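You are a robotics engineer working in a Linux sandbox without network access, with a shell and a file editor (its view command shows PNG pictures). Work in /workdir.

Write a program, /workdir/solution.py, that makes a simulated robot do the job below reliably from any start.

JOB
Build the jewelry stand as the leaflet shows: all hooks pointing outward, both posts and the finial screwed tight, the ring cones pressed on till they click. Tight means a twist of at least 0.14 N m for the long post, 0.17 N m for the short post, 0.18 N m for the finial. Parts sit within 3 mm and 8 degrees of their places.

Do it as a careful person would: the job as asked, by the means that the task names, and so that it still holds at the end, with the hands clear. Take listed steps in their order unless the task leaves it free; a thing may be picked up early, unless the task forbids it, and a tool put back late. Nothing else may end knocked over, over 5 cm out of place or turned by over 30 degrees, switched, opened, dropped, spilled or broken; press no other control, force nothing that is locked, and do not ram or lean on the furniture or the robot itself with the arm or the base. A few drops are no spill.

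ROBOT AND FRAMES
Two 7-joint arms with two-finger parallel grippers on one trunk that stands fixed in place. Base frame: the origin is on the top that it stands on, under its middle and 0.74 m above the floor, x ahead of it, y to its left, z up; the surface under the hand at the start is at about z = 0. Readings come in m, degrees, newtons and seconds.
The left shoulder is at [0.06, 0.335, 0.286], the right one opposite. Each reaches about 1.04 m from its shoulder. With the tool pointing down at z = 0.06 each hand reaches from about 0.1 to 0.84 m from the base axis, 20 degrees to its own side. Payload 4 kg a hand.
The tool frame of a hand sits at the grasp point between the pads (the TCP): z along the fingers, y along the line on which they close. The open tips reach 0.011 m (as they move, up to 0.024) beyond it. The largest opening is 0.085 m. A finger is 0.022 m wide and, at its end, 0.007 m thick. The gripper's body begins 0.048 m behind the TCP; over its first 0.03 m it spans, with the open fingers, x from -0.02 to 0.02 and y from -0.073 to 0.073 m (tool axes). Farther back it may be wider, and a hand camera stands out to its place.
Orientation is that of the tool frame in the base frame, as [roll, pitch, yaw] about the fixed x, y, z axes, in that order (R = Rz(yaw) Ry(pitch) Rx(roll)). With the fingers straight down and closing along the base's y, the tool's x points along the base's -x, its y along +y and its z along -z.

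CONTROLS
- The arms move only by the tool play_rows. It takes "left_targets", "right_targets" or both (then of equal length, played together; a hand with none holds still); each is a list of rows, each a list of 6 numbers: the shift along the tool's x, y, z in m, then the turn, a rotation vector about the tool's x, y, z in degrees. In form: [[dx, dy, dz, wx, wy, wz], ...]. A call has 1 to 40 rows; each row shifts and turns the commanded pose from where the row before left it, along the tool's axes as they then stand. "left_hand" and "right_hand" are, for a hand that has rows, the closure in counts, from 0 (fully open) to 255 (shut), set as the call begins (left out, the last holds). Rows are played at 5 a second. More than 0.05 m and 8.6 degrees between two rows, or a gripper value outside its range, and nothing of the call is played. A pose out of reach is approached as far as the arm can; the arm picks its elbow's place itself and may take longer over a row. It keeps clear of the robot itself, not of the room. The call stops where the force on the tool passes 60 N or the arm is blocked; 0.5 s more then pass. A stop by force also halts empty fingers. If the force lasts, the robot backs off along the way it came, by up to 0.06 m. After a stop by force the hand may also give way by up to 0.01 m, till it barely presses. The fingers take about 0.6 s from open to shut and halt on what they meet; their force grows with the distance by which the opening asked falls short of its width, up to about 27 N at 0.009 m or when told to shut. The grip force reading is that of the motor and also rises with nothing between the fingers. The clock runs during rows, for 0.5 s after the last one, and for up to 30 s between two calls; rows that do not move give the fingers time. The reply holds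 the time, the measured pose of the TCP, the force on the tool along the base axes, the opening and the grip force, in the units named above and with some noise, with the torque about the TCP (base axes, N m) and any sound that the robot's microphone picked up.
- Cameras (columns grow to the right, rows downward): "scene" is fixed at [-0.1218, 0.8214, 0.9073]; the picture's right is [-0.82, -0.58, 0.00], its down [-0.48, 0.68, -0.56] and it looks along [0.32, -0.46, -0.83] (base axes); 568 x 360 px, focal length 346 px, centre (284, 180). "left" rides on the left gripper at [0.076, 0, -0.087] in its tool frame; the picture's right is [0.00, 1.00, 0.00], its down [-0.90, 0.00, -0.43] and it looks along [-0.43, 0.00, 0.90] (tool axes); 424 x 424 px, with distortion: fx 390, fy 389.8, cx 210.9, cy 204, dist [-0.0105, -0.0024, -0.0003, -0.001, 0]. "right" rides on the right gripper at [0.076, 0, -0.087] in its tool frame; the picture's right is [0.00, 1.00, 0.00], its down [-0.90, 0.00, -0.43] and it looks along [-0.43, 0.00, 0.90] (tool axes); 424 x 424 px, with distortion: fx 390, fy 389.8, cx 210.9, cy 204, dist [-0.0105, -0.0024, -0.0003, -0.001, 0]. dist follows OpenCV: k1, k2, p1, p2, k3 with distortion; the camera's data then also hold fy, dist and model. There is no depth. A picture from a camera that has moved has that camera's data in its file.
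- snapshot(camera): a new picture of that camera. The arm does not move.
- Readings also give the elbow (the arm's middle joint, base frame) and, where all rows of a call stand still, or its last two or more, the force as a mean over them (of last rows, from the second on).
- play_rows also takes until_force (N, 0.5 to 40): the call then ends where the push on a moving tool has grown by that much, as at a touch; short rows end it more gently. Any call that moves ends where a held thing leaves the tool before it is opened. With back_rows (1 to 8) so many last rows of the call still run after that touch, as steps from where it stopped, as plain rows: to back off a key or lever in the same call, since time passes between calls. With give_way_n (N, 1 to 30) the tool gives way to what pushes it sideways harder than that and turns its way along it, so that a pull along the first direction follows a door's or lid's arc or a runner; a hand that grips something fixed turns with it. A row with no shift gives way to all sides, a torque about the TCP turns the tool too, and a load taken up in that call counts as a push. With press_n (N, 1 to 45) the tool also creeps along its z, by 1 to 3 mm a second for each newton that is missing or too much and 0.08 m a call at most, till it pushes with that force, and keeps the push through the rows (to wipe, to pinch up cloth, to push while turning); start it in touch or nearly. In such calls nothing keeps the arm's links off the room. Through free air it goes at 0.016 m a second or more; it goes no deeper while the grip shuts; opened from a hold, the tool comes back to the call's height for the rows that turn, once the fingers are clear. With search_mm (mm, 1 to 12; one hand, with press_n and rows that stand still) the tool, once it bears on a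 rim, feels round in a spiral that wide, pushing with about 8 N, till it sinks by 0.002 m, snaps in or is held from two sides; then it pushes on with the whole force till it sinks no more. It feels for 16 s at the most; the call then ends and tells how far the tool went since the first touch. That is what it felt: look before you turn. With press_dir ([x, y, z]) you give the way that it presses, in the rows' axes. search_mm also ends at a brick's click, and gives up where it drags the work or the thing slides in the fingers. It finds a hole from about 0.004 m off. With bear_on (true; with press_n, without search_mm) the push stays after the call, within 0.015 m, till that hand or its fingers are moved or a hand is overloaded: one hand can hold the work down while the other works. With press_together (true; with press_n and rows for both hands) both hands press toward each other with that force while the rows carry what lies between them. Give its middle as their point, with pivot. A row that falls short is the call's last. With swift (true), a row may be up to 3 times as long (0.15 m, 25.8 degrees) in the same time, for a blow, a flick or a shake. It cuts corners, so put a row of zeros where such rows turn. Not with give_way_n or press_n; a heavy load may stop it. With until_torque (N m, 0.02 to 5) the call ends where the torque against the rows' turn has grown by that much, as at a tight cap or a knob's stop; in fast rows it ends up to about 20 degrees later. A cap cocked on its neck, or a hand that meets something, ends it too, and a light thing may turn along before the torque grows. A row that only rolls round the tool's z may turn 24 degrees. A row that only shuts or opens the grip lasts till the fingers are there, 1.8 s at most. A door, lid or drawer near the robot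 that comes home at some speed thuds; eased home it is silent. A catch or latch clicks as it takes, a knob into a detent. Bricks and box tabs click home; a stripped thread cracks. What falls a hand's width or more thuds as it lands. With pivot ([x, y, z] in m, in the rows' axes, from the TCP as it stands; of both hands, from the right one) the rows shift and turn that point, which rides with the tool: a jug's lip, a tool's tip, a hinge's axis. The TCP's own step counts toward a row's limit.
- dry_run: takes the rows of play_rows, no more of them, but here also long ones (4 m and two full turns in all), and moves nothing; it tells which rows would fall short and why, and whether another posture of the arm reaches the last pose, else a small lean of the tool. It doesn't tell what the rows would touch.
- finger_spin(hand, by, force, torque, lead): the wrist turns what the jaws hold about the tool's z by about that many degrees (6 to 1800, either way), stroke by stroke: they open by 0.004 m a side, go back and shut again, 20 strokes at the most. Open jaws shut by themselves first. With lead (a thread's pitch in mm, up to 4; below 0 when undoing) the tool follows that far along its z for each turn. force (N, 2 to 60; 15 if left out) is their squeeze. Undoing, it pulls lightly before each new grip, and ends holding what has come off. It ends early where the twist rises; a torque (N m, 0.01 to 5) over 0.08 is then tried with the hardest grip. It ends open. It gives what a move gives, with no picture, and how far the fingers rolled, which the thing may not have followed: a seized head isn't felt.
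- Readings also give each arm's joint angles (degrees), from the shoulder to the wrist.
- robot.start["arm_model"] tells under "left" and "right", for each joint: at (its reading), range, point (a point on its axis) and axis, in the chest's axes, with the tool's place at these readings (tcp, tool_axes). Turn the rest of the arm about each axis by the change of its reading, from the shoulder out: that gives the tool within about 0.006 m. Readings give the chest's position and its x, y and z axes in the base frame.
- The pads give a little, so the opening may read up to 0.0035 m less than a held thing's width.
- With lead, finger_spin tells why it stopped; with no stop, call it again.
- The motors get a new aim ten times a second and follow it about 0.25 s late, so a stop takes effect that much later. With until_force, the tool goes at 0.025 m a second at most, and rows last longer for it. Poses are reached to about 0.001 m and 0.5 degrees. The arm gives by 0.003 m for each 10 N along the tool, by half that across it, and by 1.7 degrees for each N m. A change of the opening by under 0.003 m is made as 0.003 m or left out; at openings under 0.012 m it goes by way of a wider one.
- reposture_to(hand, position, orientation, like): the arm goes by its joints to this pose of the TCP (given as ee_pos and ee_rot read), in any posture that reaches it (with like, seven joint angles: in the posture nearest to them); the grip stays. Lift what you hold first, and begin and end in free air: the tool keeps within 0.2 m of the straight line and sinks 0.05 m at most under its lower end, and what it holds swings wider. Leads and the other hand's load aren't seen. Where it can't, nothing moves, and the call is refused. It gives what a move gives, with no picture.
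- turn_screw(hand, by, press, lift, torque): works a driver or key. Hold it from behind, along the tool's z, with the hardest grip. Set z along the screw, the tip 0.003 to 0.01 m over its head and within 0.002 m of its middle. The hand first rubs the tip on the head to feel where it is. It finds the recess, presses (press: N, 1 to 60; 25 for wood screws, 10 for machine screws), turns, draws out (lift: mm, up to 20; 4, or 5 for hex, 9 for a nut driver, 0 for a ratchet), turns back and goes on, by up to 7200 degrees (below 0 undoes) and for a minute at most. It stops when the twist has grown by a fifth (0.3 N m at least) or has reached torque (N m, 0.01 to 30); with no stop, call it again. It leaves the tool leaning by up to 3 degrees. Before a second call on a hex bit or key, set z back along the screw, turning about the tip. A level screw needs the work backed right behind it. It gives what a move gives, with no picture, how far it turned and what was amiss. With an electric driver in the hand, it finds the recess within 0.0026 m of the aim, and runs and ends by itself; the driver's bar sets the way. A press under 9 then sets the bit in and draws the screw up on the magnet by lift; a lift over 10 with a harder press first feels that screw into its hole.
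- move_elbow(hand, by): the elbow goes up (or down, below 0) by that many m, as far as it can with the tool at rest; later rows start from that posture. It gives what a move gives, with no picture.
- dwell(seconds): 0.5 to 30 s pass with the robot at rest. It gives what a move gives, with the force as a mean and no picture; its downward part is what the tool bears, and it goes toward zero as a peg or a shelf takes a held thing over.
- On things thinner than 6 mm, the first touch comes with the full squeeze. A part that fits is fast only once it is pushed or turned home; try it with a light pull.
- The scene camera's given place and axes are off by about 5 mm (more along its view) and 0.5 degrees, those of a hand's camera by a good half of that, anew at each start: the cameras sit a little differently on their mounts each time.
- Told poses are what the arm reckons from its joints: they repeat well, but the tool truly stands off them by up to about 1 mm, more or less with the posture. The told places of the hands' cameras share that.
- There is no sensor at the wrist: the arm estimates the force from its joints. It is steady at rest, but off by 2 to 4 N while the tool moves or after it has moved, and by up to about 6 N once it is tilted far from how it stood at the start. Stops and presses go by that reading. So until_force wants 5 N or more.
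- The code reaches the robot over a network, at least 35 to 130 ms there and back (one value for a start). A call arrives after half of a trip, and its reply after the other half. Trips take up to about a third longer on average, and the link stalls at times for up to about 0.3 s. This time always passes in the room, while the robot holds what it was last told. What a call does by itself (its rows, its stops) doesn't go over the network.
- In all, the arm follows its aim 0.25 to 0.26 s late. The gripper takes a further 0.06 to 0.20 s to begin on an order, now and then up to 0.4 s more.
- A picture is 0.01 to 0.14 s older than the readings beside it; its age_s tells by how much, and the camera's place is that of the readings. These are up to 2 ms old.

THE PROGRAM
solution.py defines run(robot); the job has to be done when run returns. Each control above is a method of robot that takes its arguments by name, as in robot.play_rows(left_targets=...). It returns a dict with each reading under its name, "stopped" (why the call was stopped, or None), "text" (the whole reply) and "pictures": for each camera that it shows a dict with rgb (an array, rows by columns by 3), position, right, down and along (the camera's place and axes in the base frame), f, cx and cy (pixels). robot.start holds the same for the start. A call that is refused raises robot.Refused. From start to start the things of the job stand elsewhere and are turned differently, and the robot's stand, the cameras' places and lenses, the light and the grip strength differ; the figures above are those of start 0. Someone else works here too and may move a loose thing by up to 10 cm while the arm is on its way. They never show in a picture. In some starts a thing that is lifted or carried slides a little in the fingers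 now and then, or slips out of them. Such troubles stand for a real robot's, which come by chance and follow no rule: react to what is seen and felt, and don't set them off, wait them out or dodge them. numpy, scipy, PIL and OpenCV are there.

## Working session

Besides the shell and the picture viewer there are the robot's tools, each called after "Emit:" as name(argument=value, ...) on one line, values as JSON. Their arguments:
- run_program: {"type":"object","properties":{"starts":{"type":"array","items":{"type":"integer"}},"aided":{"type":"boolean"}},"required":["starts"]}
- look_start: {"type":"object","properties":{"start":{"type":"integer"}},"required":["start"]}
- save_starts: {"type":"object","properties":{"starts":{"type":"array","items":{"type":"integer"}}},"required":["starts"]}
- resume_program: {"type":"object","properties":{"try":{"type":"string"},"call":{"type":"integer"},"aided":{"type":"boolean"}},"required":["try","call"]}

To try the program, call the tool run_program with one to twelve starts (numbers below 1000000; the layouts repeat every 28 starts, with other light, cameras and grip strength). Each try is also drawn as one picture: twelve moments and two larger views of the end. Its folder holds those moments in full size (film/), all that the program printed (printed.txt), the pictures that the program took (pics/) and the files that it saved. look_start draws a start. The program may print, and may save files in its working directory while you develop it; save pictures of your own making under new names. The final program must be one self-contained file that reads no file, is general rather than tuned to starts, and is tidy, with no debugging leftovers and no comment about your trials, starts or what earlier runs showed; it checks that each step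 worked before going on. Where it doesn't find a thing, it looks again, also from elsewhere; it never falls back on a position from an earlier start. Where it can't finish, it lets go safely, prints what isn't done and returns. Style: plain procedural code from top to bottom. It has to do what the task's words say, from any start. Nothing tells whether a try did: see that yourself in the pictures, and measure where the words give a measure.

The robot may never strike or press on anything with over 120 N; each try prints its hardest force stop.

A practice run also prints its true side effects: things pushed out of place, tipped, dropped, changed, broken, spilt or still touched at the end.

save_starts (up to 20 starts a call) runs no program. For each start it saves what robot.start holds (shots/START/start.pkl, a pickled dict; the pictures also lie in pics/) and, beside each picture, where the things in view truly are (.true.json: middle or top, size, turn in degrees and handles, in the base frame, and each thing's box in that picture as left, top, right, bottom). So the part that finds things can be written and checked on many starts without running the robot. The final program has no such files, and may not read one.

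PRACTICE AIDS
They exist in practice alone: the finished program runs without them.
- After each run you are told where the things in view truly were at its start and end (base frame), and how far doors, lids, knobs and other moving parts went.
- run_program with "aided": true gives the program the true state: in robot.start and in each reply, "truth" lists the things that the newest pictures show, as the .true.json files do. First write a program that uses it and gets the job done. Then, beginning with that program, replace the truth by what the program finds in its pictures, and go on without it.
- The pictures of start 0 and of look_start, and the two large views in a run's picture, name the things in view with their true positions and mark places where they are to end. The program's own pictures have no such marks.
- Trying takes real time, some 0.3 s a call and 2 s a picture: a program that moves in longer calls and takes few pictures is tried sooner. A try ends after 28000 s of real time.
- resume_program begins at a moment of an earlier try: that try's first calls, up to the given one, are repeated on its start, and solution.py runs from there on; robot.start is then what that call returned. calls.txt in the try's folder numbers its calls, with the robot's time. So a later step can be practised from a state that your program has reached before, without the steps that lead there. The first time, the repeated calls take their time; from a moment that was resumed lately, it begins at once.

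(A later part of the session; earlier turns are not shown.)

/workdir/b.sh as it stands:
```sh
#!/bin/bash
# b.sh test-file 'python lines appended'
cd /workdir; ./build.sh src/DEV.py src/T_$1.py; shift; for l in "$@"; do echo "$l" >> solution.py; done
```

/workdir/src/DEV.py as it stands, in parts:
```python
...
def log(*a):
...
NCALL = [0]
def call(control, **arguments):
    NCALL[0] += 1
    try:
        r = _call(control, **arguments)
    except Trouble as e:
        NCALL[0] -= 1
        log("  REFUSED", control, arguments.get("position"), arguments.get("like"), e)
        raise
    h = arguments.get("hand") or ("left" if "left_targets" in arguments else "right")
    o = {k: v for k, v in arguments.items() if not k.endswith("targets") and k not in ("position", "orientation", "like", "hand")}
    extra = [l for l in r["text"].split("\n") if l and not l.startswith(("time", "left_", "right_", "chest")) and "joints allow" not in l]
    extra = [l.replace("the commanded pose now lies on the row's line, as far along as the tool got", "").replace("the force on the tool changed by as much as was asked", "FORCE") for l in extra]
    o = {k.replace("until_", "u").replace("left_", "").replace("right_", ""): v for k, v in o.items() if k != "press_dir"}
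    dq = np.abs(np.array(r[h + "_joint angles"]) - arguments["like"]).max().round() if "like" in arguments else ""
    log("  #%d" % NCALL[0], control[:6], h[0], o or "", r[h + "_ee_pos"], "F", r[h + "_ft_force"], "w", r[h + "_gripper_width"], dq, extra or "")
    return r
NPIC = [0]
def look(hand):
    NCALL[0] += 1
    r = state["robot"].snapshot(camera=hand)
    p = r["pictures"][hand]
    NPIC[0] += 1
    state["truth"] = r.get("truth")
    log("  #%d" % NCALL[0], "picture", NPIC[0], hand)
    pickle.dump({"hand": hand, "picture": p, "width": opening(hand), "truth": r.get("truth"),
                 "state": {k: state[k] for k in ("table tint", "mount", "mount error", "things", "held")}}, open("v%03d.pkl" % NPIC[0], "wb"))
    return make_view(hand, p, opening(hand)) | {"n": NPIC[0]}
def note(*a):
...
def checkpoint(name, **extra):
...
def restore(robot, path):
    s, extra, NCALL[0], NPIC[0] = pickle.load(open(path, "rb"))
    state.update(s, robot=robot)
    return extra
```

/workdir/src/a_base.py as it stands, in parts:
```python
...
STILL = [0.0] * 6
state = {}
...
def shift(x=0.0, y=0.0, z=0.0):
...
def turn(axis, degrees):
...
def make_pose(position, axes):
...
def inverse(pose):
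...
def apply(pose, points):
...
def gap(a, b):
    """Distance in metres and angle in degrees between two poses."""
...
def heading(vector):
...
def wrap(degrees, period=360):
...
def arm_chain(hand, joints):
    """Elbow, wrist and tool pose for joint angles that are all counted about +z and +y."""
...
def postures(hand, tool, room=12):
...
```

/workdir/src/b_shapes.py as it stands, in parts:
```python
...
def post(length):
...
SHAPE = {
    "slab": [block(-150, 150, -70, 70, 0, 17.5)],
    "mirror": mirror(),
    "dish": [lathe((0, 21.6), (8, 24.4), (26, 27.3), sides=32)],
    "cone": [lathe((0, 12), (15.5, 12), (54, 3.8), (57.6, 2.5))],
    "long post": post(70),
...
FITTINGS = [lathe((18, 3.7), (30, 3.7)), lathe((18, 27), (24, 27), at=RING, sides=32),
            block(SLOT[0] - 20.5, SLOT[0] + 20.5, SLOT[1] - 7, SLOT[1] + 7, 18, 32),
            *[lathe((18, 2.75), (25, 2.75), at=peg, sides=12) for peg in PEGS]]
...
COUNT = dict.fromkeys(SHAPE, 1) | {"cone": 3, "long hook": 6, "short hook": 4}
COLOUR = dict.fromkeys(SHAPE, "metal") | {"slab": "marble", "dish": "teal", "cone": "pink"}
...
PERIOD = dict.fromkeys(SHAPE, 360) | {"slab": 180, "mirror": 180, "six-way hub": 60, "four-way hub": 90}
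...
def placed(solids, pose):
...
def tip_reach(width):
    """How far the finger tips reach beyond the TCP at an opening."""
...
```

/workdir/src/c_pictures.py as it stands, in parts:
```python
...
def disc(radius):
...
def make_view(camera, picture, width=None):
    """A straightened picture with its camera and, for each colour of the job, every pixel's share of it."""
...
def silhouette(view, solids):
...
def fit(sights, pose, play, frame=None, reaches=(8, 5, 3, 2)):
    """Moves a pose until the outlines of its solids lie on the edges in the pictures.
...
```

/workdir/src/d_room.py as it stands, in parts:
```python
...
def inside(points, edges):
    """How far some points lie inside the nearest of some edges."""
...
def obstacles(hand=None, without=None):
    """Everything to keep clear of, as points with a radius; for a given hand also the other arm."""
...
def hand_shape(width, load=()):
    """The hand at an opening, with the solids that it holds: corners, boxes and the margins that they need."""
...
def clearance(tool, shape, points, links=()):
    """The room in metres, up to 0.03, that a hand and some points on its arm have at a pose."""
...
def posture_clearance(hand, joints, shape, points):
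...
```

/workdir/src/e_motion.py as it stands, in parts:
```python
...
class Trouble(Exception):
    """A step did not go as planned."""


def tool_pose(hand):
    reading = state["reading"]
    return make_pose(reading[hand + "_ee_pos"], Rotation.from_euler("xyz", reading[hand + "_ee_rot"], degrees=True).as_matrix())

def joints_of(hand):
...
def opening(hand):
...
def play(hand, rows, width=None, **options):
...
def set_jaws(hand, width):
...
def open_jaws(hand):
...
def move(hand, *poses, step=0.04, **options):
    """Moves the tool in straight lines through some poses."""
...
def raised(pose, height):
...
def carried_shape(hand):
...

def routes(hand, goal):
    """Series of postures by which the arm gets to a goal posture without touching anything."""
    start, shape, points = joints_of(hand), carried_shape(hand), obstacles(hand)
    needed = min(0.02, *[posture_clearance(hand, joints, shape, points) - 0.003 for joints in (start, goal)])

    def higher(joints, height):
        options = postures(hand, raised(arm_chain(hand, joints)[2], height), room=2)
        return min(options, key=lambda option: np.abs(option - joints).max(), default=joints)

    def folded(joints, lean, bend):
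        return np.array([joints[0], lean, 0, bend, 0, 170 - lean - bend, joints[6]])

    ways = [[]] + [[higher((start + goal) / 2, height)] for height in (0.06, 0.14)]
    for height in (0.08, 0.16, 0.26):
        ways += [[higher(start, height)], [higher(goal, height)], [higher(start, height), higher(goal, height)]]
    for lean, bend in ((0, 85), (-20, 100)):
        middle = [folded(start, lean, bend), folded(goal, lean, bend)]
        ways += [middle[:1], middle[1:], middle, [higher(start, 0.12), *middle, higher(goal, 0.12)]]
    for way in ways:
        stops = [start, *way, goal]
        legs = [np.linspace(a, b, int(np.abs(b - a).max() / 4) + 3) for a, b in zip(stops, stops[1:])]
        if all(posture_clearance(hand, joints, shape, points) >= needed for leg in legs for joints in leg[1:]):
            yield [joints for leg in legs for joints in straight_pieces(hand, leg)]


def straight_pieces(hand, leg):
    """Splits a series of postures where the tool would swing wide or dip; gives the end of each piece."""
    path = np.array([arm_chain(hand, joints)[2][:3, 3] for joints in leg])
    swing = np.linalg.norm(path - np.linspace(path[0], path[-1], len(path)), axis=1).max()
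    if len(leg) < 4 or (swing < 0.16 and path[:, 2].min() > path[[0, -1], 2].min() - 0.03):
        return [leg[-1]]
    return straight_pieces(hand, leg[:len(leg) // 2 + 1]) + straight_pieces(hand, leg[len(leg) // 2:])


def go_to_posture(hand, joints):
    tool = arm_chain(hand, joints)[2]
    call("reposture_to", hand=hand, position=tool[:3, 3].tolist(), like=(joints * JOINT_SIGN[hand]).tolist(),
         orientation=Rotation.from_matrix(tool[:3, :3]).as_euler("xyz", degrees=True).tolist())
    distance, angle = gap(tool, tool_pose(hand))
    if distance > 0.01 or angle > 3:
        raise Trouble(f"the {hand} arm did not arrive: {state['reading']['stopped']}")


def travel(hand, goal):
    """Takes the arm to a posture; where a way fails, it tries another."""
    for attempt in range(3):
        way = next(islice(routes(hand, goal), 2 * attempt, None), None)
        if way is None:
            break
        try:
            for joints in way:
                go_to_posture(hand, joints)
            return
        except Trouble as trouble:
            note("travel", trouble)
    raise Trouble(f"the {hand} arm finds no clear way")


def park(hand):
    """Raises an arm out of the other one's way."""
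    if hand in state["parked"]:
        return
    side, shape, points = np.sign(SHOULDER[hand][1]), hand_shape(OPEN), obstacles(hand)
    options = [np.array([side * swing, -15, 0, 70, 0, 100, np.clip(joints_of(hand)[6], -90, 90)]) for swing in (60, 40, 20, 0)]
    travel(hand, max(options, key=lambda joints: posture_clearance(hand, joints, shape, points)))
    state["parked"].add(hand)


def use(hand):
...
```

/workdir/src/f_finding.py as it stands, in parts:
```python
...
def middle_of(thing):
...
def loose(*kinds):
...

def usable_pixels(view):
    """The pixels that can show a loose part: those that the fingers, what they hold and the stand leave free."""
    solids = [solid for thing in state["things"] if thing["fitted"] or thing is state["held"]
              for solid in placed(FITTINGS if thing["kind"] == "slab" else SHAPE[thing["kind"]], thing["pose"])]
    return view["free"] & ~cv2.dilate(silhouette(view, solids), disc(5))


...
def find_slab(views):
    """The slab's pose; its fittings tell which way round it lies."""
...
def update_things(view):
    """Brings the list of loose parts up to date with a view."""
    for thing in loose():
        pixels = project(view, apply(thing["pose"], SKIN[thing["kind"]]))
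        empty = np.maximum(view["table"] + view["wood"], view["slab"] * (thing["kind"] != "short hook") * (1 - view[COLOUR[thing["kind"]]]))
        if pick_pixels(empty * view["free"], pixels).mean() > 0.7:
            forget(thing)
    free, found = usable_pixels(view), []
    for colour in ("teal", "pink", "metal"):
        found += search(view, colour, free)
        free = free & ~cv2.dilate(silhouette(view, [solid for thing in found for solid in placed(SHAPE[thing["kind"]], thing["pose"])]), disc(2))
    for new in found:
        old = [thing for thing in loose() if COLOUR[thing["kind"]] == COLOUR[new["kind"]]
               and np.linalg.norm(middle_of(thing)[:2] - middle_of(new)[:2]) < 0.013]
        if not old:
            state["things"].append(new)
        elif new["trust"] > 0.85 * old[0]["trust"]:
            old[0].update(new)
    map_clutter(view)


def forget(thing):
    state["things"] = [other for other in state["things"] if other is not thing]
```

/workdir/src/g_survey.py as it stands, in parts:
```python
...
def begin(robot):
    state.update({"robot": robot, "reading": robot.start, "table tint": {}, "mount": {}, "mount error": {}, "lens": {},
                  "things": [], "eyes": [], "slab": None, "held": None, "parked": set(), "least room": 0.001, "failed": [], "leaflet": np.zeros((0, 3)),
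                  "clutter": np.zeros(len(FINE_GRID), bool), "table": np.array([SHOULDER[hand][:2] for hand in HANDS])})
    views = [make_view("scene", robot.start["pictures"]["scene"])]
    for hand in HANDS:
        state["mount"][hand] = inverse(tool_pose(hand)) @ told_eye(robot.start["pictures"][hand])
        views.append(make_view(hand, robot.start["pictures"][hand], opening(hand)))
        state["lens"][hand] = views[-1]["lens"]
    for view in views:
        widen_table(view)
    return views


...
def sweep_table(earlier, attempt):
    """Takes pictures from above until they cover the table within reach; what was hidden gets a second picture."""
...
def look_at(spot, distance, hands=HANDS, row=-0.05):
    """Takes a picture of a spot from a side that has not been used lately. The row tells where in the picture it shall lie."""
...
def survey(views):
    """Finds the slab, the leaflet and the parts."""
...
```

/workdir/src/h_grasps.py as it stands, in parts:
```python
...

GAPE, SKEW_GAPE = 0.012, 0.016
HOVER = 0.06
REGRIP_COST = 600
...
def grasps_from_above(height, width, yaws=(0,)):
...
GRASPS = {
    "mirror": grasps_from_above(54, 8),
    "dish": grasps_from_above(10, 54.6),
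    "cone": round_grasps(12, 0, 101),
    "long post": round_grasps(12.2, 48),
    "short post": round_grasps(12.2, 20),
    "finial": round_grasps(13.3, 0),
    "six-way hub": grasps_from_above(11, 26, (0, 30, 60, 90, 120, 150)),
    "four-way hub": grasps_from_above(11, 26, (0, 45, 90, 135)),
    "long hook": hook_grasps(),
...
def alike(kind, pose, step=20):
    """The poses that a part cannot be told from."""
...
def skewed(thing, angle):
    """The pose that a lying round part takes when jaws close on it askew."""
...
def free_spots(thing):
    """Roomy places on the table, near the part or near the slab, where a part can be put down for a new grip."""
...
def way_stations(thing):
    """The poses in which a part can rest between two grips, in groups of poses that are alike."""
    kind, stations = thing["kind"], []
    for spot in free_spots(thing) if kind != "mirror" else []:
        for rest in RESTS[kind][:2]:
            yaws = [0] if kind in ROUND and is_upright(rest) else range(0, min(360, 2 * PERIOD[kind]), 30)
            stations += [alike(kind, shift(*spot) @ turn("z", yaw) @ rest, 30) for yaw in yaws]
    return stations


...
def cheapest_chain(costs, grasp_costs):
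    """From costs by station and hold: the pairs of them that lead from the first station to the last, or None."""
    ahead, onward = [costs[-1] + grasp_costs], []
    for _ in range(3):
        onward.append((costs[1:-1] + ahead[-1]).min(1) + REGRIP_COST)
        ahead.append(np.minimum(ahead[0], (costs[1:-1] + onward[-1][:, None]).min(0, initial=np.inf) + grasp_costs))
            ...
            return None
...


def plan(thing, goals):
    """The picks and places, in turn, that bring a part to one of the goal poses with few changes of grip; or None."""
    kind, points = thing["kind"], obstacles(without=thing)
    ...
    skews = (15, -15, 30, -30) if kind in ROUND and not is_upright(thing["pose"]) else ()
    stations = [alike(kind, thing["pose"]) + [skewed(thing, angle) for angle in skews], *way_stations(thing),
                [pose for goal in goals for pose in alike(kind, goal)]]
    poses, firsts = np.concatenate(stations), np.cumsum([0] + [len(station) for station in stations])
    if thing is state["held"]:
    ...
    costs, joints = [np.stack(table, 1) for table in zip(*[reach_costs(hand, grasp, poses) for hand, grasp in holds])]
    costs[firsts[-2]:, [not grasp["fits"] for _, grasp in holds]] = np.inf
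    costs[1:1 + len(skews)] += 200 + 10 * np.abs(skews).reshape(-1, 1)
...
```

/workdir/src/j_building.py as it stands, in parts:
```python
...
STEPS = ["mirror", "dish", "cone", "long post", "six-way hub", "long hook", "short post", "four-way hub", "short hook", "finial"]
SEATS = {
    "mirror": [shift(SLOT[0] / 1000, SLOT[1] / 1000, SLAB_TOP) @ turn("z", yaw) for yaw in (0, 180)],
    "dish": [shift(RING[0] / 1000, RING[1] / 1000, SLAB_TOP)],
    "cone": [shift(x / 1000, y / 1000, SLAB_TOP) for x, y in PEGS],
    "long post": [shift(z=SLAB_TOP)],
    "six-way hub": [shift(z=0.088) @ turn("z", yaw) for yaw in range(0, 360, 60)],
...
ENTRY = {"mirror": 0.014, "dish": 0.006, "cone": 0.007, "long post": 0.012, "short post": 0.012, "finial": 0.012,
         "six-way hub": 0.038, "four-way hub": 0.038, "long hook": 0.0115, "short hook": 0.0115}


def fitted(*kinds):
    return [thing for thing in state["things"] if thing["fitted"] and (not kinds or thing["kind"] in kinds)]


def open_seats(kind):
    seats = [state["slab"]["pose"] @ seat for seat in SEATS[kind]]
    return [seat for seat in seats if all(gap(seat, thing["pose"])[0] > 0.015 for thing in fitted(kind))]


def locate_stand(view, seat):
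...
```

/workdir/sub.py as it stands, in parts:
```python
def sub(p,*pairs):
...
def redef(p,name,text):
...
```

```bash
cd /workdir && python - <<'EOF'
from sub import *
sub('e_motion.py','''    """A step did not go as planned."""
''','''    """A step did not go as planned."""


class Blocked(Trouble):
    """The arm cannot get to a place this way."""
''','''        raise Trouble(f"the {hand} arm did not arrive''','''        raise Blocked(f"the {hand} arm did not arrive''','''        except Trouble as trouble:
            note("travel", trouble)
    raise Trouble(f"the {hand} arm finds no clear way")''','''        except Blocked as trouble:
            note("travel", trouble)
    raise Blocked(f"the {hand} arm finds no clear way")''',
'''np.array([side * swing, -15, 0, 70, 0, 100, np.clip(joints_of(hand)[6], -90, 90)]) for swing in (60, 40, 20, 0)]''',
'''np.array([side * swing, 0, 0, 70, 0, 100, np.clip(joints_of(hand)[6], -90, 90)]) for swing in (60, 40, 20, 0)]''')
redef('e_motion.py','call','''
def call(control, **arguments):
    """Runs one of the robot's controls, and notes sounds and the loss of a held part."""
    try:
        reply = state["reading"] = getattr(state["robot"], control)(**arguments)
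    except state["robot"].Refused as refusal:
        raise Blocked(f"{control} was refused: {refusal}") from refusal
    state["heard"] += str(reply.get("heard", ""))
    held = state["held"]
    if held and (opening(held["hand"]) < 0.002 or "left the" in str(reply["stopped"])):
        state["held"], held["pose"] = None, tool_pose(held["hand"]) @ held["grip"]
        forget(held)
        raise Trouble(f"the {held['kind']} slipped out of the fingers")
    return reply
''')
redef('e_motion.py','routes','''
def routes(hand, goal):
    """Series of postures by which the arm gets to a goal posture without touching anything, the roomy ones first."""
    start, shape, points = joints_of(hand), carried_shape(hand), obstacles(hand)
    at_ends = min(posture_clearance(hand, joints, shape, points) for joints in (start, goal)) - 0.003
    ends = np.array([arm_chain(hand, joints)[2][:3, 3] for joints in (start, goal)])

    def higher(joints, height, position=None):
        tool = arm_chain(hand, joints)[2]
        options = postures(hand, raised(tool if position is None else make_pose(position, tool[:3, :3]), height), room=2)
        return min(options, key=lambda option: np.abs(option - joints).max(), default=joints)

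    def folded(joints, lean, bend):
        return np.array([joints[0], lean, 0, bend, 0, 170 - lean - bend, joints[6]])

    def is_clear(joints, needed):
        over_table = not state["held"] or inside(arm_chain(hand, joints)[2][None, :3, 3], state["edges"])[0] > min(0.05, inside(ends, state["edges"]).min() - 0.01)
        return over_table and posture_clearance(hand, joints, shape, points) >= needed

    ways = [[]] + [[higher((start + goal) / 2, height, position)] for height in (0.04, 0.12) for position in (ends.mean(0), None)]
    for height in (0.08, 0.16, 0.26):
        first, last = higher(start, height), higher(goal, height)
        ways += [[first], [last], [first, last], [first, higher((first + last) / 2, height, ends.mean(0)), last]]
    for lean, bend in ((20, 85), (0, 85), (-20, 100)):
        middle = [folded(start, lean, bend), folded(goal, lean, bend)]
        ways += [middle[:1], middle[1:], middle, [higher(start, 0.12), *middle, higher(goal, 0.12)]]
    for needed in (min(0.018, at_ends), min(0.006, at_ends - 0.002)):
        for way in ways:
            stops = [start, *way, goal]
            legs = [np.linspace(a, b, int(np.abs(b - a).max() / 3) + 3) for a, b in zip(stops, stops[1:])]
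            samples = np.vstack([leg[1:] for leg in legs])
            if all(is_clear(joints, needed) for offset in range(4) for joints in samples[offset::4]):
                yield [joints for leg in legs if np.ptp(leg, axis=0).max() > 0.1 for joints in straight_pieces(hand, leg)]
''')
redef('e_motion.py','look','''
def look(hand):
    view, held = make_view(hand, state["robot"].snapshot(camera=hand)["pictures"][hand], opening(hand)), state["held"]
    if held:
        held["pose"] = view["tool"] @ held["grip"]
    return view
''')
redef('f_finding.py','forget','''
def forget(thing):
    """Strikes a part off the list, and notes that it should be looked for near its last place."""
    state["things"] = [other for other in state["things"] if other is not thing]
    state["hints"].append((thing["kind"], middle_of(thing) * [1, 1, 0]))
''')
sub('f_finding.py','''def usable_pixels(view):''','''def fitted(*kinds):
    return [thing for thing in state["things"] if thing["fitted"] and (not kinds or thing["kind"] in kinds)]


def solids_of(things):
    return [solid for thing in things for solid in placed(FITTINGS if thing["kind"] == "slab" else SHAPE[thing["kind"]], thing["pose"])]


def usable_pixels(view):''','''    solids = [solid for thing in state["things"] if thing["fitted"] or thing is state["held"]
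              for solid in placed(FITTINGS if thing["kind"] == "slab" else SHAPE[thing["kind"]], thing["pose"])]
    return view["free"] & ~cv2.dilate(silhouette(view, solids), disc(5))''','''    return view["free"] & ~cv2.dilate(silhouette(view, solids_of(fitted() + [state["held"]] * bool(state["held"]))), disc(5))''',
'''silhouette(view, [solid for thing in found for solid in placed(SHAPE[thing["kind"]], thing["pose"])])''','silhouette(view, solids_of(found))')
sub('g_survey.py','"failed": [],','"failed": [], "hints": [], "heard": "", "last": None,\n                 ')
sub('h_grasps.py','GAPE, SKEW_GAPE = 0.012, 0.016','GAPE, SKEW_GAPE = 0.010, 0.018','grasps_from_above(11, 26, (0, 30','grasps_from_above(14, 26, (0, 30','grasps_from_above(11, 26, (0, 45','grasps_from_above(14, 26, (0, 45',
'''def plan(thing, goals):
    """The picks and places, in turn, that bring a part to one of the goal poses with few changes of grip; or None."""''','''def plan(thing, goals=None):
    """The picks and places, in turn, that bring a part to one of the goal poses (or any free spot) with few grips; or None."""''',
'''    stations = [alike(kind, thing["pose"]) + [skewed(thing, angle) for angle in skews], *way_stations(thing),
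                [pose for goal in goals for pose in alike(kind, goal)]]
''','''    stations = [alike(kind, thing["pose"]) + [skewed(thing, angle) for angle in skews], *way_stations(thing)]
    stations.append([pose for goal in goals for pose in alike(kind, goal)] if goals else sum(stations[1:], [thing["pose"]])[1:] or [thing["origin"]])
''','''    costs[firsts[-2]:, [not grasp["fits"] for _, grasp in holds]] = np.inf''','''    costs[firsts[-2]:, [bool(goals) and not grasp["fits"] for _, grasp in holds]] = np.inf''',
'''        onward.append((costs[1:-1] + ahead[-1]).min(1) + REGRIP_COST)''','''        onward.append((costs[1:-1] + ahead[-1]).min(1) + REGRIP_COST)''',
'''    for spot in free_spots(thing) if kind != "mirror" else []:''','''    for spot in [] if kind == "mirror" or thing["fitted"] else free_spots(thing):''')
sub('h_grasps.py','sum(stations[1:], [thing["pose"]])[1:] or','sum(stations[1:], []) or')
EOF
cat > src/i_handling.py <<'EOF'


# ---------------------------------------------------------------- measuring from close by

def sight_of(view, thing):
    """A sight of one part, without the edges that it shares with the stand's parts of the same colour."""
    colour = COLOUR[thing["kind"]]
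    others = silhouette(view, solids_of([other for other in fitted() if other is not thing and (colour == "metal" or COLOUR[other["kind"]] == colour)]))
    own = cv2.dilate(silhouette(view, solids_of([thing])), disc(1))
    return view, colour, SHAPE[thing["kind"]], view["free"] & (own | ~cv2.dilate(others, disc(3)))


def measure_grip(view):
    """Finds out how the held part sits between the fingers. One that is not seen well there won't be fitted from this grip."""
    held = state["held"]
    frame, sights = view["tool"] @ shift(z=tip_reach(view["width"]) - 0.007), [sight_of(view, held)]
    pose, match, shown = fit(sights, held["pose"], (0.3, 0.1, 0.3, 0.1, 0.3, 0.1), frame, (5, 3, 2))
    slid = fit(sights, held["pose"], (3, 0.3, 3, 0.5, 0.5 if held["kind"] == "mirror" else 6, 0.5), frame, (18, 12, 8, 5, 3, 2))
    change = inverse(frame) @ slid[0] @ inverse(held["pose"]) @ frame
    note("grip", match, shown, "loosely", slid[1], change[:3, 3], Rotation.from_matrix(change[:3, :3]).as_rotvec(degrees=True))
    if slid[1] > match + 0.1:
        pose, match, _ = slid
        note("SLID")
    if match < 0.4 or abs(view["width"] - held["width"]) > 0.0025:
        note("DOUBTFUL")
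        if held["kind"] != "short hook": held["grasp"] = held["grasp"] | {"fits": held["kind"] == "mirror"}
    else:
        held["pose"], held["grip"] = pose, inverse(view["tool"]) @ pose


def move_things(things, change):
    for thing in things:
        thing["pose"] = change @ thing["pose"]


def level(change, near):
    """The level part of a change of pose, as it acts near a point."""
    return shift(*apply(change, near)[:2]) @ turn("z", heading(change[:3, 0])) @ shift(*-near[:2])


def tier(hub):
    """A fitted hub and the hooks on it."""
    return [hub] + fitted("long hook" if hub["kind"] == "six-way hub" else "short hook")


def track_stand(view, near):
    """Brings the stand's pose, and the turn of its top hub, up to date with a view that shows a spot on it."""
    def fit_brass(things, frame, play, *more):
        covers = [thing for thing in fitted("dish", "cone", "short hook") + [state["held"]] if thing]
        free = view["free"] & ~cv2.dilate(silhouette(view, solids_of(covers)), disc(4))
        solids = solids_of([thing for thing in things if COLOUR[thing["kind"]] in ("metal", "marble") and thing["kind"] != "short hook"])
        rest = solids_of([thing for thing in fitted() if not any(thing is other for other in things)])
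        mask = cv2.dilate(silhouette(view, solids), disc(1))
        sights = [(view, "brass", solids, free & (mask | ~cv2.dilate(silhouette(view, rest), disc(3))))]
        sights += [(view, "marble", outline, free & ~cv2.dilate(mask, disc(4))) for outline in more]
        return fit(sights, np.eye(4), play, shift(*frame), (14, 9, 5, 3, 2))

    change, match, shown = fit_brass(fitted(), near, (3, 3, 0.3, 0.1, 0.1, 1), placed(SHAPE["slab"], state["slab"]["pose"]))
    note("stand", match, shown, apply(change, near) - near, heading(change[:3, 0]))
    if match < 0.35:
        state["stand lost"] = True
        raise Trouble("the stand does not look as expected")
    move_things(fitted(), level(change, near))
    for hub in sorted(fitted("six-way hub", "four-way hub"), key=lambda thing: -thing["pose"][2, 3])[:1]:
        change, match, shown = fit_brass(tier(hub), hub["pose"][:3, 3], (0.4, 0.4, 0.1, 0.1, 0.1, 8))
        note("hub", match, shown, apply(change, hub["pose"][:3, 3]) - hub["pose"][:3, 3], heading(change[:3, 0]))
        if match * shown > 0.15:
            move_things(tier(hub), level(change, hub["pose"][:3, 3]))


# ---------------------------------------------------------------- taking and putting down

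def avoid(step):
    state["failed"].append((step["hand"], step["pose"] @ step["grasp"]["tool"]))


def approach(step):
    """Takes the arm to the posture above a pick or a place; one that it cannot get to is not planned again."""
    try:
        use(step["hand"])
        travel(step["hand"], step["joints"])
    except Blocked:
        avoid(step)
        raise


def rise(hand, height=HOVER):
    tool = tool_pose(hand)
    move(hand, raised(tool, 0.016), raised(tool, height), step=0.012)


def spot_part(thing, view):
    """Makes sure that a part is where it was thought to be, and measures its pose."""
    kind = thing["kind"]
    if thing["fitted"]:
        return track_stand(view, thing["pose"][:3, 3])
    update_things(view)
    if thing["kind"] != kind or not any(other is thing for other in loose()):
        raise Trouble(f"the {kind} is not where it was")
    thing["pose"], match, shown = fit([(view, COLOUR[kind], SHAPE[kind], usable_pixels(view))], thing["pose"], (4, 4, 0.3, 0.2, 0.2, 6))
    note("spot", kind, match, shown, thing["pose"][:3, 3])
    if match * shown < 0.3:
        forget(thing)
        raise Trouble(f"the {kind} does not look as expected")


def grip(thing, pick):
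    """Looks at a part from close by and closes the jaws on it."""
    hand, grasp, kind = pick["hand"], pick["grasp"], thing["kind"]
    approach(pick)
    open_jaws(hand)
    spot_part(thing, look(hand))
    pose = min(alike(kind, skewed(thing, pick["skew"]), 1), key=lambda option: gap(option, pick["pose"])[1])
    distance, angle = gap(pose, pick["pose"])
    if distance > 0.012 or angle > 12:
        raise Trouble(f"the {kind} lies otherwise than expected")
    tool, width = pose @ grasp["tool"], grasp["width"] + GAPE + SKEW_GAPE * bool(pick["skew"])
    if clearance(tool, hand_shape(width), obstacles(hand, thing)) < state["least room"] - 0.0005:
        avoid(pick)
        raise Trouble(f"there is no room to grip the {kind}")
    move(hand, raised(tool, 0.05), raised(tool, 0.03), width=width, step=0.007)
    if not move(hand, tool, step=0.004, until_force=10)["stopped"] and gap(tool, tool_pose(hand))[0] < 0.003:
        set_jaws(hand, 0)
    note("gripped", opening(hand), grasp["width"], apply(inverse(tool), tool_pose(hand)[:3, 3]))
    if not -0.005 < opening(hand) - grasp["width"] < 0.002:
        set_jaws(hand, width)
        rise(hand)
        avoid(pick)
        raise Trouble(f"the {kind} was not gripped well")
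    offset = apply(inverse(tool_pose(hand)), tool[:3, 3]) * [1, 0, 1]
    thing.update(hand=hand, grasp=grasp, grip=shift(*offset) @ inverse(grasp["tool"]), width=opening(hand), origin=pose)


def take(thing, pick):
    grip(thing, pick)
    state["held"], state["last"], thing["fitted"] = thing, thing, False
    rise(pick["hand"])


def let_go(thing, height=HOVER):
    """Opens the jaws a little and lifts the hand clear of a part."""
    state["held"], thing["trust"] = None, 0.3
    if opening(thing["hand"]) < thing["width"] + GAPE / 2:
        set_jaws(thing["hand"], thing["width"] + GAPE)
    rise(thing["hand"], height)


def put_down(place):
    held = state["held"]
    approach(place)
    measure_grip(look(held["hand"]))
    tool = place["pose"] @ inverse(held["grip"])
    move(held["hand"], raised(tool, 0.025), step=0.015)
    if not move(held["hand"], raised(tool, 0.004), step=0.004, until_force=8)["stopped"]:
        move(held["hand"], raised(tool, -0.0005), step=0.001, until_force=6)
    held["pose"] = place["pose"]
    let_go(held)
EOF
python - <<'EOF'
s=open('/workdir/src/j_building.py').read()
s=s[:s.index('def fitted(')]+'''SCREWED = ("long post", "short post", "finial")
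THREAD, PITCH, TIGHT = 0.005, 1.25, 0.27
CARRIER = {"long hook": "six-way hub", "short hook": "four-way hub"}


def open_seats(kind):
    """The poses that are still to be filled by a part of this kind; those of hooks go with their hub."""
    seats = [state["slab"]["pose"] @ seat for seat in SEATS[kind]]
    if kind in CARRIER:
        hub = fitted(CARRIER[kind])[0]
        seats = [hub["pose"] @ inverse(SEATS[hub["kind"]][0]) @ seat for seat in SEATS[kind]]
    return [seat for seat in seats if all(gap(seat, thing["pose"])[0] > 0.015 for thing in fitted(kind))]


def nearest_seat(kind, pose):
    options = [option for seat in open_seats(kind) for option in alike(kind, seat, 2)]
    return min(options, key=lambda option: np.dot(gap(option, pose), [1000, 1]))


def insert(held, seat, attempt):
    """Lowers the held part into its seat, feeling for it if need be; tells whether it went in."""
    hand, kind = held["hand"], held["kind"]
    tool, entry = seat @ inverse(held["grip"]), ENTRY[kind]
    stop = THREAD if kind in SCREWED else 0.0015 if kind == "cone" else 0

    def height():
        note("at", (tool_pose(hand) @ held["grip"])[:3, 3] - seat[:3, 3])
        return (tool_pose(hand) @ held["grip"])[2, 3] - seat[2, 3] - stop

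    move(hand, raised(tool, entry + 0.014), step=0.012)
    if not move(hand, raised(tool, entry + 0.004), step=0.003, until_force=8)["stopped"]:
        height()
        move(hand, raised(tool, entry + 0.001), raised(tool, stop - 0.003), step=0.002, until_force=7)
    for _ in range(2):
        if height() < 0.0025:
            return True
        play(hand, [STILL] * 10, press_n=8, press_dir=(-tool[2, :3]).tolist(), search_mm=3 + 2 * attempt)
        if height() > entry - stop - 0.002:
            break
    return height() < 0.0025


def screw_tight(part):
    """Turns a part down its thread till it bears, then tightens it."""
    state["held"], rolled = None, 0
    for _ in range(4):
        reply = call("finger_spin", hand=part["hand"], by=1100, torque=0.1, lead=PITCH)
        rolled += reply.get("fingers rolled", 0)
        if reply["stopped"] or rolled > 2200:
            break
    for torque in (TIGHT, 0.22):
        if "twist" in str(call("finger_spin", hand=part["hand"], by=60, torque=torque)["stopped"]):
            return True
    return False


def press_cone(cone):
    """Presses on a cone's tip with shut fingers till it clicks."""
    hand = cone["hand"]
    set_jaws(hand, 0)
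    touch = make_pose(cone["pose"][:3, 3] + [0, 0, SHAPE["cone"][0][:, 2].max() + tip_reach(0)], tool_pose(hand)[:3, :3])
    for force, step in ((22, 0.0015), (36, 0.0015), (40, 0.003)):
        move(hand, raised(touch, 0.003), step=0.004)
        move(hand, raised(touch, -0.02), step=step, until_force=force)
        note("pressed", tool_pose(hand)[:3, 3] - touch[:3, 3])
        if "snap" in state["heard"]:
            break
    move(hand, raised(touch, 0.02), step=0.008)
    return "snap" in state["heard"]


def sits_well(part):
    """Looks whether a part has stayed in its seat."""
    open_jaws(part["hand"])
    view = look(part["hand"])
    track_stand(view, part["pose"][:3, 3])
    pose, match, shown = fit([sight_of(view, part)], part["pose"], (0.5, 0.5, 3, 2, 2, 3))
    note("sits", match, shown, pose[:3, 3] - part["pose"][:3, 3], gap(pose, part["pose"])[1])
    return True


def fit_part(place):
    """Puts the held part into its seat and makes it fast."""
    held = state["held"]
    hand, kind = held["hand"], held["kind"]
    approach(place)
    state["heard"] = ""
    for attempt in range(3):
        view = look(hand)
        track_stand(view, place["pose"][:3, 3])
        measure_grip(view)
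        if not held["grasp"]["fits"]:
            raise Trouble(f"the {kind} sits badly in the fingers")
        seat = nearest_seat(kind, place["pose"])
        checkpoint("seat")
        if insert(held, seat, attempt):
            break
        move(hand, raised(tool_pose(hand), 0.02), raised(seat @ inverse(held["grip"]), HOVER), step=0.01)
    else:
        held["grasp"] = held["grasp"] | {"fits": kind == "mirror"}
        raise Trouble(f"the {kind} does not go into its seat")
    held.update(pose=seat, fitted=True)
    fast = kind not in SCREWED or screw_tight(held)
    let_go(held, 0.072 if kind == "cone" else HOVER)
    if kind == "cone" and "snap" not in state["heard"]:
        fast = press_cone(held)
    if not sits_well(held) or not fast:
        note("NOT FAST")


def turn_hub(hub, angle):
    """Grips a fitted hub from above and turns it, with its hooks, about the post."""
    steps = plan(hub, [hub["pose"] @ turn("z", angle)])
    if not steps:
        raise Trouble(f"the {hub['kind']} cannot be reached")
    grip(hub, steps[0])
    axis, tool = shift(*hub["pose"][:3, 3]), tool_pose(hub["hand"])
    move(hub["hand"], *[axis @ turn("z", part) @ inverse(axis) @ tool for part in np.linspace(0, angle, int(abs(angle) / 5) + 2)[1:]])
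    move_things(tier(hub), axis @ turn("z", heading((tool_pose(hub["hand"]) @ inverse(tool))[:3, 0])) @ inverse(axis))
    let_go(hub)
    open_jaws(hub["hand"])
    track_stand(look(hub["hand"]), hub["pose"][:3, 3])


def misalignment(hub):
    return wrap(heading(state["slab"]["pose"][:3, 0]) - heading(hub["pose"][:3, 0]), PERIOD[hub["kind"]])


def deliver():
    """Carries the held part to its seat or to where it is gripped anew."""
    held = state["held"]
    steps = not state["stand lost"] and plan(held, open_seats(held["kind"]))
    if steps and len(steps) == 2:
        return fit_part(steps[1])
    steps = steps or plan(held)
    if not steps:
        state["failed"].clear()
        raise Trouble(f"there is nowhere to put the {held['kind']}")
    put_down(steps[1])


def fetch(kind):
    """Picks up the part of this kind that is easiest to fit."""
    options = []
    for thing in sorted(loose(kind), key=lambda other: (other is not state["last"], -other["trust"])):
        steps = plan(thing, open_seats(kind))
        if steps:
            options.append((sum(step["cost"] + REGRIP_COST / 2 for step in steps) + 1000 * (1 - thing["match"]), thing, steps))
            if thing is state["last"]:
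                break
    if options:
        _, thing, steps = min(options, key=lambda option: option[0])
        note("PLAN", kind, [(s["hand"][0], [i for i, g in enumerate(GRASPS[kind]) if g is s["grasp"]], s["skew"], round(s["cost"]), s["pose"][:2, 3].round(2).tolist()) for s in steps])
        return take(thing, steps[0])
    if kind in CARRIER:
        hub = fitted(CARRIER[kind])[0]
        turn_hub(hub, PERIOD[hub["kind"]] + misalignment(hub))
    raise Trouble(f"there is no way to fit a {kind}")


def search_for(kind):
    """Looks for a missing part near where one was last known, else all over the table."""
    spots = [spot for hint, spot in state["hints"] if hint == kind]
    state["hints"] = [hint for hint in state["hints"] if hint[0] != kind]
    for spot in spots[-1:] * 2:
        update_things(look_at(spot, 0.38))
        if loose(kind):
            return
    state["sweeps"] += 1
    for view in sweep_table([], state["sweeps"] % 3):
        update_things(view)
    raise Trouble(f"a {kind} was missing")


def find_stand_again():
    pose = find_slab([look_at(state["slab"]["pose"][:3, 3], 0.5)])
    if pose is None:
        raise Trouble("the slab is not where it was")
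    move_things(fitted(), level(pose @ inverse(state["slab"]["pose"]), state["slab"]["pose"][:3, 3]))
    state["stand lost"] = False


def advance(kind):
    """Does the next thing that is needed to fit a part of this kind."""
    hubs = fitted({"short post": "six-way hub", "finial": "four-way hub"}.get(kind))
    if state["held"]:
        deliver()
    elif state["stand lost"]:
        find_stand_again()
    elif hubs and abs(misalignment(hubs[0])) > 2.5:
        turn_hub(hubs[0], misalignment(hubs[0]))
    elif loose(kind):
        fetch(kind)
    else:
        search_for(kind)
'''
s=s.replace('''"short hook": 0.0115}


SCREWED''','''"short hook": 0.0115}
SCREWED''')
open('/workdir/src/j_building.py','w').write(s)
from sub import *
sub('g_survey.py','"last": None,','"last": None, "stand lost": False, "sweeps": 0,')
sub('DEV.py','''    NCALL[0] += 1
    r = state["robot"].snapshot''','''    NCALL[0] += 1
    r = state["robot"].snapshot''','''    return make_view(hand, p, opening(hand)) | {"n": NPIC[0]}''','''    view, held = make_view(hand, p, opening(hand)), state["held"]
    if held:
        held["pose"] = view["tool"] @ held["grip"]
    return view | {"n": NPIC[0]}''','''    except Trouble as e:
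        NCALL[0] -= 1
        log("  REFUSED", control, arguments.get("position"), arguments.get("like"), e)''','''    except Blocked as e:
        NCALL[0] -= 1
        log("  REFUSED", control, np.round(arguments.get("position", 0), 3), np.round(arguments.get("like", 0)), "from", np.round(state["reading"].get(str(arguments.get("hand")) + "_joint angles", 0)), e)
        raise
    except Trouble as e:
        log("  #%d DROP" % NCALL[0], control, [l for l in state["reading"]["text"].split("\\n") if "stopped" in l or "heard" in l or "width" in l or "ee_pos" in l])''',
'''    state.update(s, robot=robot)''','''    state.update({"failed": [], "hints": [], "heard": "", "last": None, "stand lost": False, "sweeps": 0} | s, robot=robot)''')
EOF
cat > src/T_a.py <<'EOF'
RESUME = None
KINDS = STEPS
MOST = {}
def run(robot):
    t0, left = time.time(), []
    try:
        if RESUME:
            restore(robot, RESUME)
        else:
            survey(begin(robot))
            note("FOUND", {k: n for k in SHAPE for n in [sum(t["kind"] == k for t in state["things"])] if n != COUNT[k]})
        for kind in KINDS:
            troubles = 0
            while len(fitted(kind)) < MOST.get(kind, COUNT[kind]) and troubles < 6 + COUNT[kind]:
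                checkpoint(kind)
                try: advance(kind)
                except Trouble as e:
                    troubles += 1
                    log("TROUBLE", e)
            if len(fitted(kind)) < MOST.get(kind, COUNT[kind]):
                left.append(kind)
                if state["held"] or COUNT[kind] == 1 and kind not in ("mirror", "dish"): break
        else:
            note("HUBS", [misalignment(h) for h in fitted("six-way hub", "four-way hub")])
            look_at(state["slab"]["pose"][:3, 3] + [0, 0, 0.1], 0.33)
    except Exception:
        log(traceback.format_exc())
        left.append("CRASH")
    checkpoint("end")
    print(left, round(state["reading"]["time"]), round(time.time() - t0))
EOF
./b.sh a
```

```text
1619 solution.py
```

Emit:
run_program(starts=[0,2,4])

```text
start 0: the program ran to its end; ended at 388 s after 192 calls; force stops 0; side effects: jt post long is still touched; picture: runs/016_start0/film.png
truly, at the start (base frame, m): marble slab middle [0.29, 0.25, 0.016], turned -90.0 degrees; earring dish middle [0.132, 0.675, 0.013], turned -169.0 degrees; two-sided mirror middle [0.369, 0.499, 0.041], turned -87.0 degrees; six-way hub middle [0.46, 0.276, 0.013], turned -48.0 degrees; long hook middle [0.39, -0.033, 0.007], turned -126.0 degrees; long hook middle [0.508, 0.093, 0.007], turned 133.0 degrees; long hook middle [0.411, -0.163, 0.007], turned 1.0 degrees; four-way hub middle [0.47, 0.625, 0.013], turned 163.0 degrees; short hook middle [0.338, 0.62, 0.007], turned 101.0 degrees; short hook middle [0.231, 0.755, 0.007], turned 95.0 degrees; short hook middle [0.244, 0.452, 0.007], turned -80.0 degrees; short hook middle [0.591, 0.5, 0.007], turned -21.0 degrees; ring cone middle [0.243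, 0.037, 0.008], turned -134.0 degrees; ring cone middle [0.163, 0.281, 0.008], turned 9.0 degrees; ring cone middle [0.115, -0.003, 0.008], turned -116.0 degrees; long post middle [0.472, 0.167, 0.054], turned -111.0 degrees
truly, at the end (base frame, m): marble slab middle [0.29, 0.25, 0.016], turned -90.0 degrees; earring dish middle [0.262, 0.358, 0.031], turned 142.0 degrees; two-sided mirror middle [0.336, 0.35, 0.059], turned -90.0 degrees; six-way hub middle [0.46, 0.276, 0.013], turned -48.0 degrees; long hook middle [0.39, -0.033, 0.007], turned -126.0 degrees; long hook middle [0.508, 0.093, 0.007], turned 133.0 degrees; long hook middle [0.411, -0.163, 0.007], turned 1.0 degrees; long hook middle [0.222, -0.179, 0.007], turned -167.0 degrees; four-way hub middle [0.47, 0.625, 0.013], turned 163.0 degrees; short hook middle [0.338, 0.62, 0.007], turned 101.0 degrees; short hook middle [0.231, 0.755, 0.007], turned 95.0 degrees; short hook middle [0.244, 0.452, 0.007], turned -80.0 degrees; short hook middle [0.591, 0.5, 0.007], turned -21.0 degrees; ring cone middle [0.33, 0.16, 0.047], turned -52.0 degrees; ring cone middle [0.25, 0.16, 0.047], turned 78.0 degrees; ring cone middle [0.115, -0.003, 0.008], turned -116.0 degrees
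['cone', 'long post'] 388 481

start 2: the program ran to its end; ended at 1089 s after 417 calls; force stops 0; side effects: none; picture: runs/016_start2/film.png
truly, at the start (base frame, m): marble slab middle [0.285, -0.148, 0.016], turned -90.0 degrees; earring dish middle [0.146, 0.033, 0.013], turned -146.0 degrees; two-sided mirror middle [0.318, 0.07, 0.041], turned -101.0 degrees; six-way hub middle [0.495, -0.368, 0.013], turned -84.0 degrees; long hook middle [0.125, -0.125, 0.007], turned 32.0 degrees; long hook middle [0.442, -0.141, 0.007], turned 123.0 degrees; long hook middle [0.136, -0.2, 0.007], turned -9.0 degrees; long hook middle [0.172, -0.574, 0.007], turned -71.0 degrees; long hook middle [0.512, -0.48, 0.007], turned -128.0 degrees; long hook middle [0.161, -0.376, 0.007], turned -158.0 degrees; four-way hub middle [0.5, 0.173, 0.013], turned 76.0 degrees; short hook middle [0.351, 0.216, 0.007], turned 142.0 degrees; ring cone middle [0.406, -0.273, 0.008], turned 98.0 degrees; ring cone middle [0.149, -0.344, 0.008], turned -69.0 degrees; ring cone middle [0.247, -0.554, 0.008], turned -38.0 degrees; long post middle [0.482, -0.217, 0.054], turned -85.0 degrees
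truly, at the end (base frame, m): marble slab middle [0.276, -0.077, 0.016], turned -93.0 degrees; earring dish middle [0.255, 0.033, 0.031], turned 179.0 degrees; two-sided mirror middle [0.328, 0.02, 0.059], turned -93.0 degrees; six-way hub middle [0.276, -0.076, 0.101], turned -97.0 degrees; long hook middle [0.285, -0.01, 0.108], turned 83.0 degrees; long hook middle [0.267, -0.142, 0.106], turned -97.0 degrees; long hook middle [0.329, -0.117, 0.106], turned -37.0 degrees; long hook middle [0.338, -0.05, 0.106], turned 23.0 degrees; long hook middle [0.378, 0.386, 0.005], turned 92.0 degrees; long hook middle [0.345, -0.082, 0.023], turned -70.0 degrees; four-way hub middle [0.5, 0.173, 0.013], turned 76.0 degrees; short hook middle [0.351, 0.216, 0.007], turned 142.0 degrees; short hook middle [0.155, 0.308, 0.007], turned 79.0 degrees; short hook middle [0.232, 0.136, 0.008], turned 73.0 degrees; short hook middle [0.071, 0.149, 0.007], turned 61.0 degrees; ring cone middle [0.543, -0.582, 0.008], turned -171.0 degrees
['cone', 'long hook', 'short post'] 1089 1236

start 4: the program ran to its end; ended at 983 s after 428 calls; force stops 0; side effects: none; picture: runs/016_start4/film.png
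truly, at the start (base frame, m): marble slab middle [0.29, 0.25, 0.016], turned -90.0 degrees; earring dish middle [0.129, 0.426, 0.013], turned -31.0 degrees; two-sided mirror middle [0.378, 0.497, 0.041], turned -56.0 degrees; six-way hub middle [0.187, -0.007, 0.013], turned -119.0 degrees; long hook middle [0.408, 0.041, 0.007], turned -22.0 degrees; long hook middle [0.405, -0.098, 0.007], turned -122.0 degrees; long hook middle [0.55, -0.05, 0.007], turned 61.0 degrees; long hook middle [0.266, -0.07, 0.005], turned 98.0 degrees; four-way hub middle [0.446, 0.385, 0.013], turned 94.0 degrees; short hook middle [0.359, 0.613, 0.007], turned -98.0 degrees; short hook middle [0.484, 0.525, 0.007], turned -15.0 degrees; short hook middle [0.129, 0.651, 0.007], turned 52.0 degrees; short hook middle [0.16, 0.33, 0.007], turned -85.0 degrees; ring cone middle [0.468, 0.179, 0.008], turned 158.0 degrees; ring cone middle [0.428, -0.184, 0.008], turned -40.0 degrees; ring cone middle [0.154, 0.139, 0.008], turned -129.0 degrees
truly, at the end (base frame, m): marble slab middle [0.29, 0.251, 0.016], turned -90.0 degrees; earring dish middle [0.262, 0.359, 0.031], turned -80.0 degrees; two-sided mirror middle [0.336, 0.35, 0.059], turned 90.0 degrees; six-way hub middle [0.29, 0.25, 0.101], turned -84.0 degrees; long hook middle [0.236, 0.211, 0.106], turned -144.0 degrees; long hook middle [0.297, 0.184, 0.106], turned -84.0 degrees; long hook middle [0.351, 0.223, 0.106], turned -24.0 degrees; long hook middle [0.348, 0.284, 0.113], turned 37.0 degrees; long hook middle [0.282, 0.317, 0.106], turned 96.0 degrees; long hook middle [0.23, 0.277, 0.108], turned 156.0 degrees; four-way hub middle [0.446, 0.385, 0.013], turned 94.0 degrees; short hook middle [0.359, 0.613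, 0.007], turned -98.0 degrees; short hook middle [0.484, 0.525, 0.007], turned -15.0 degrees; short hook middle [0.129, 0.651, 0.007], turned 52.0 degrees; short hook middle [0.16, 0.33, 0.007], turned -85.0 degrees; ring cone middle [0.29, 0.126, 0.047], turned -96.0 degrees
['short post'] 983 1165
```

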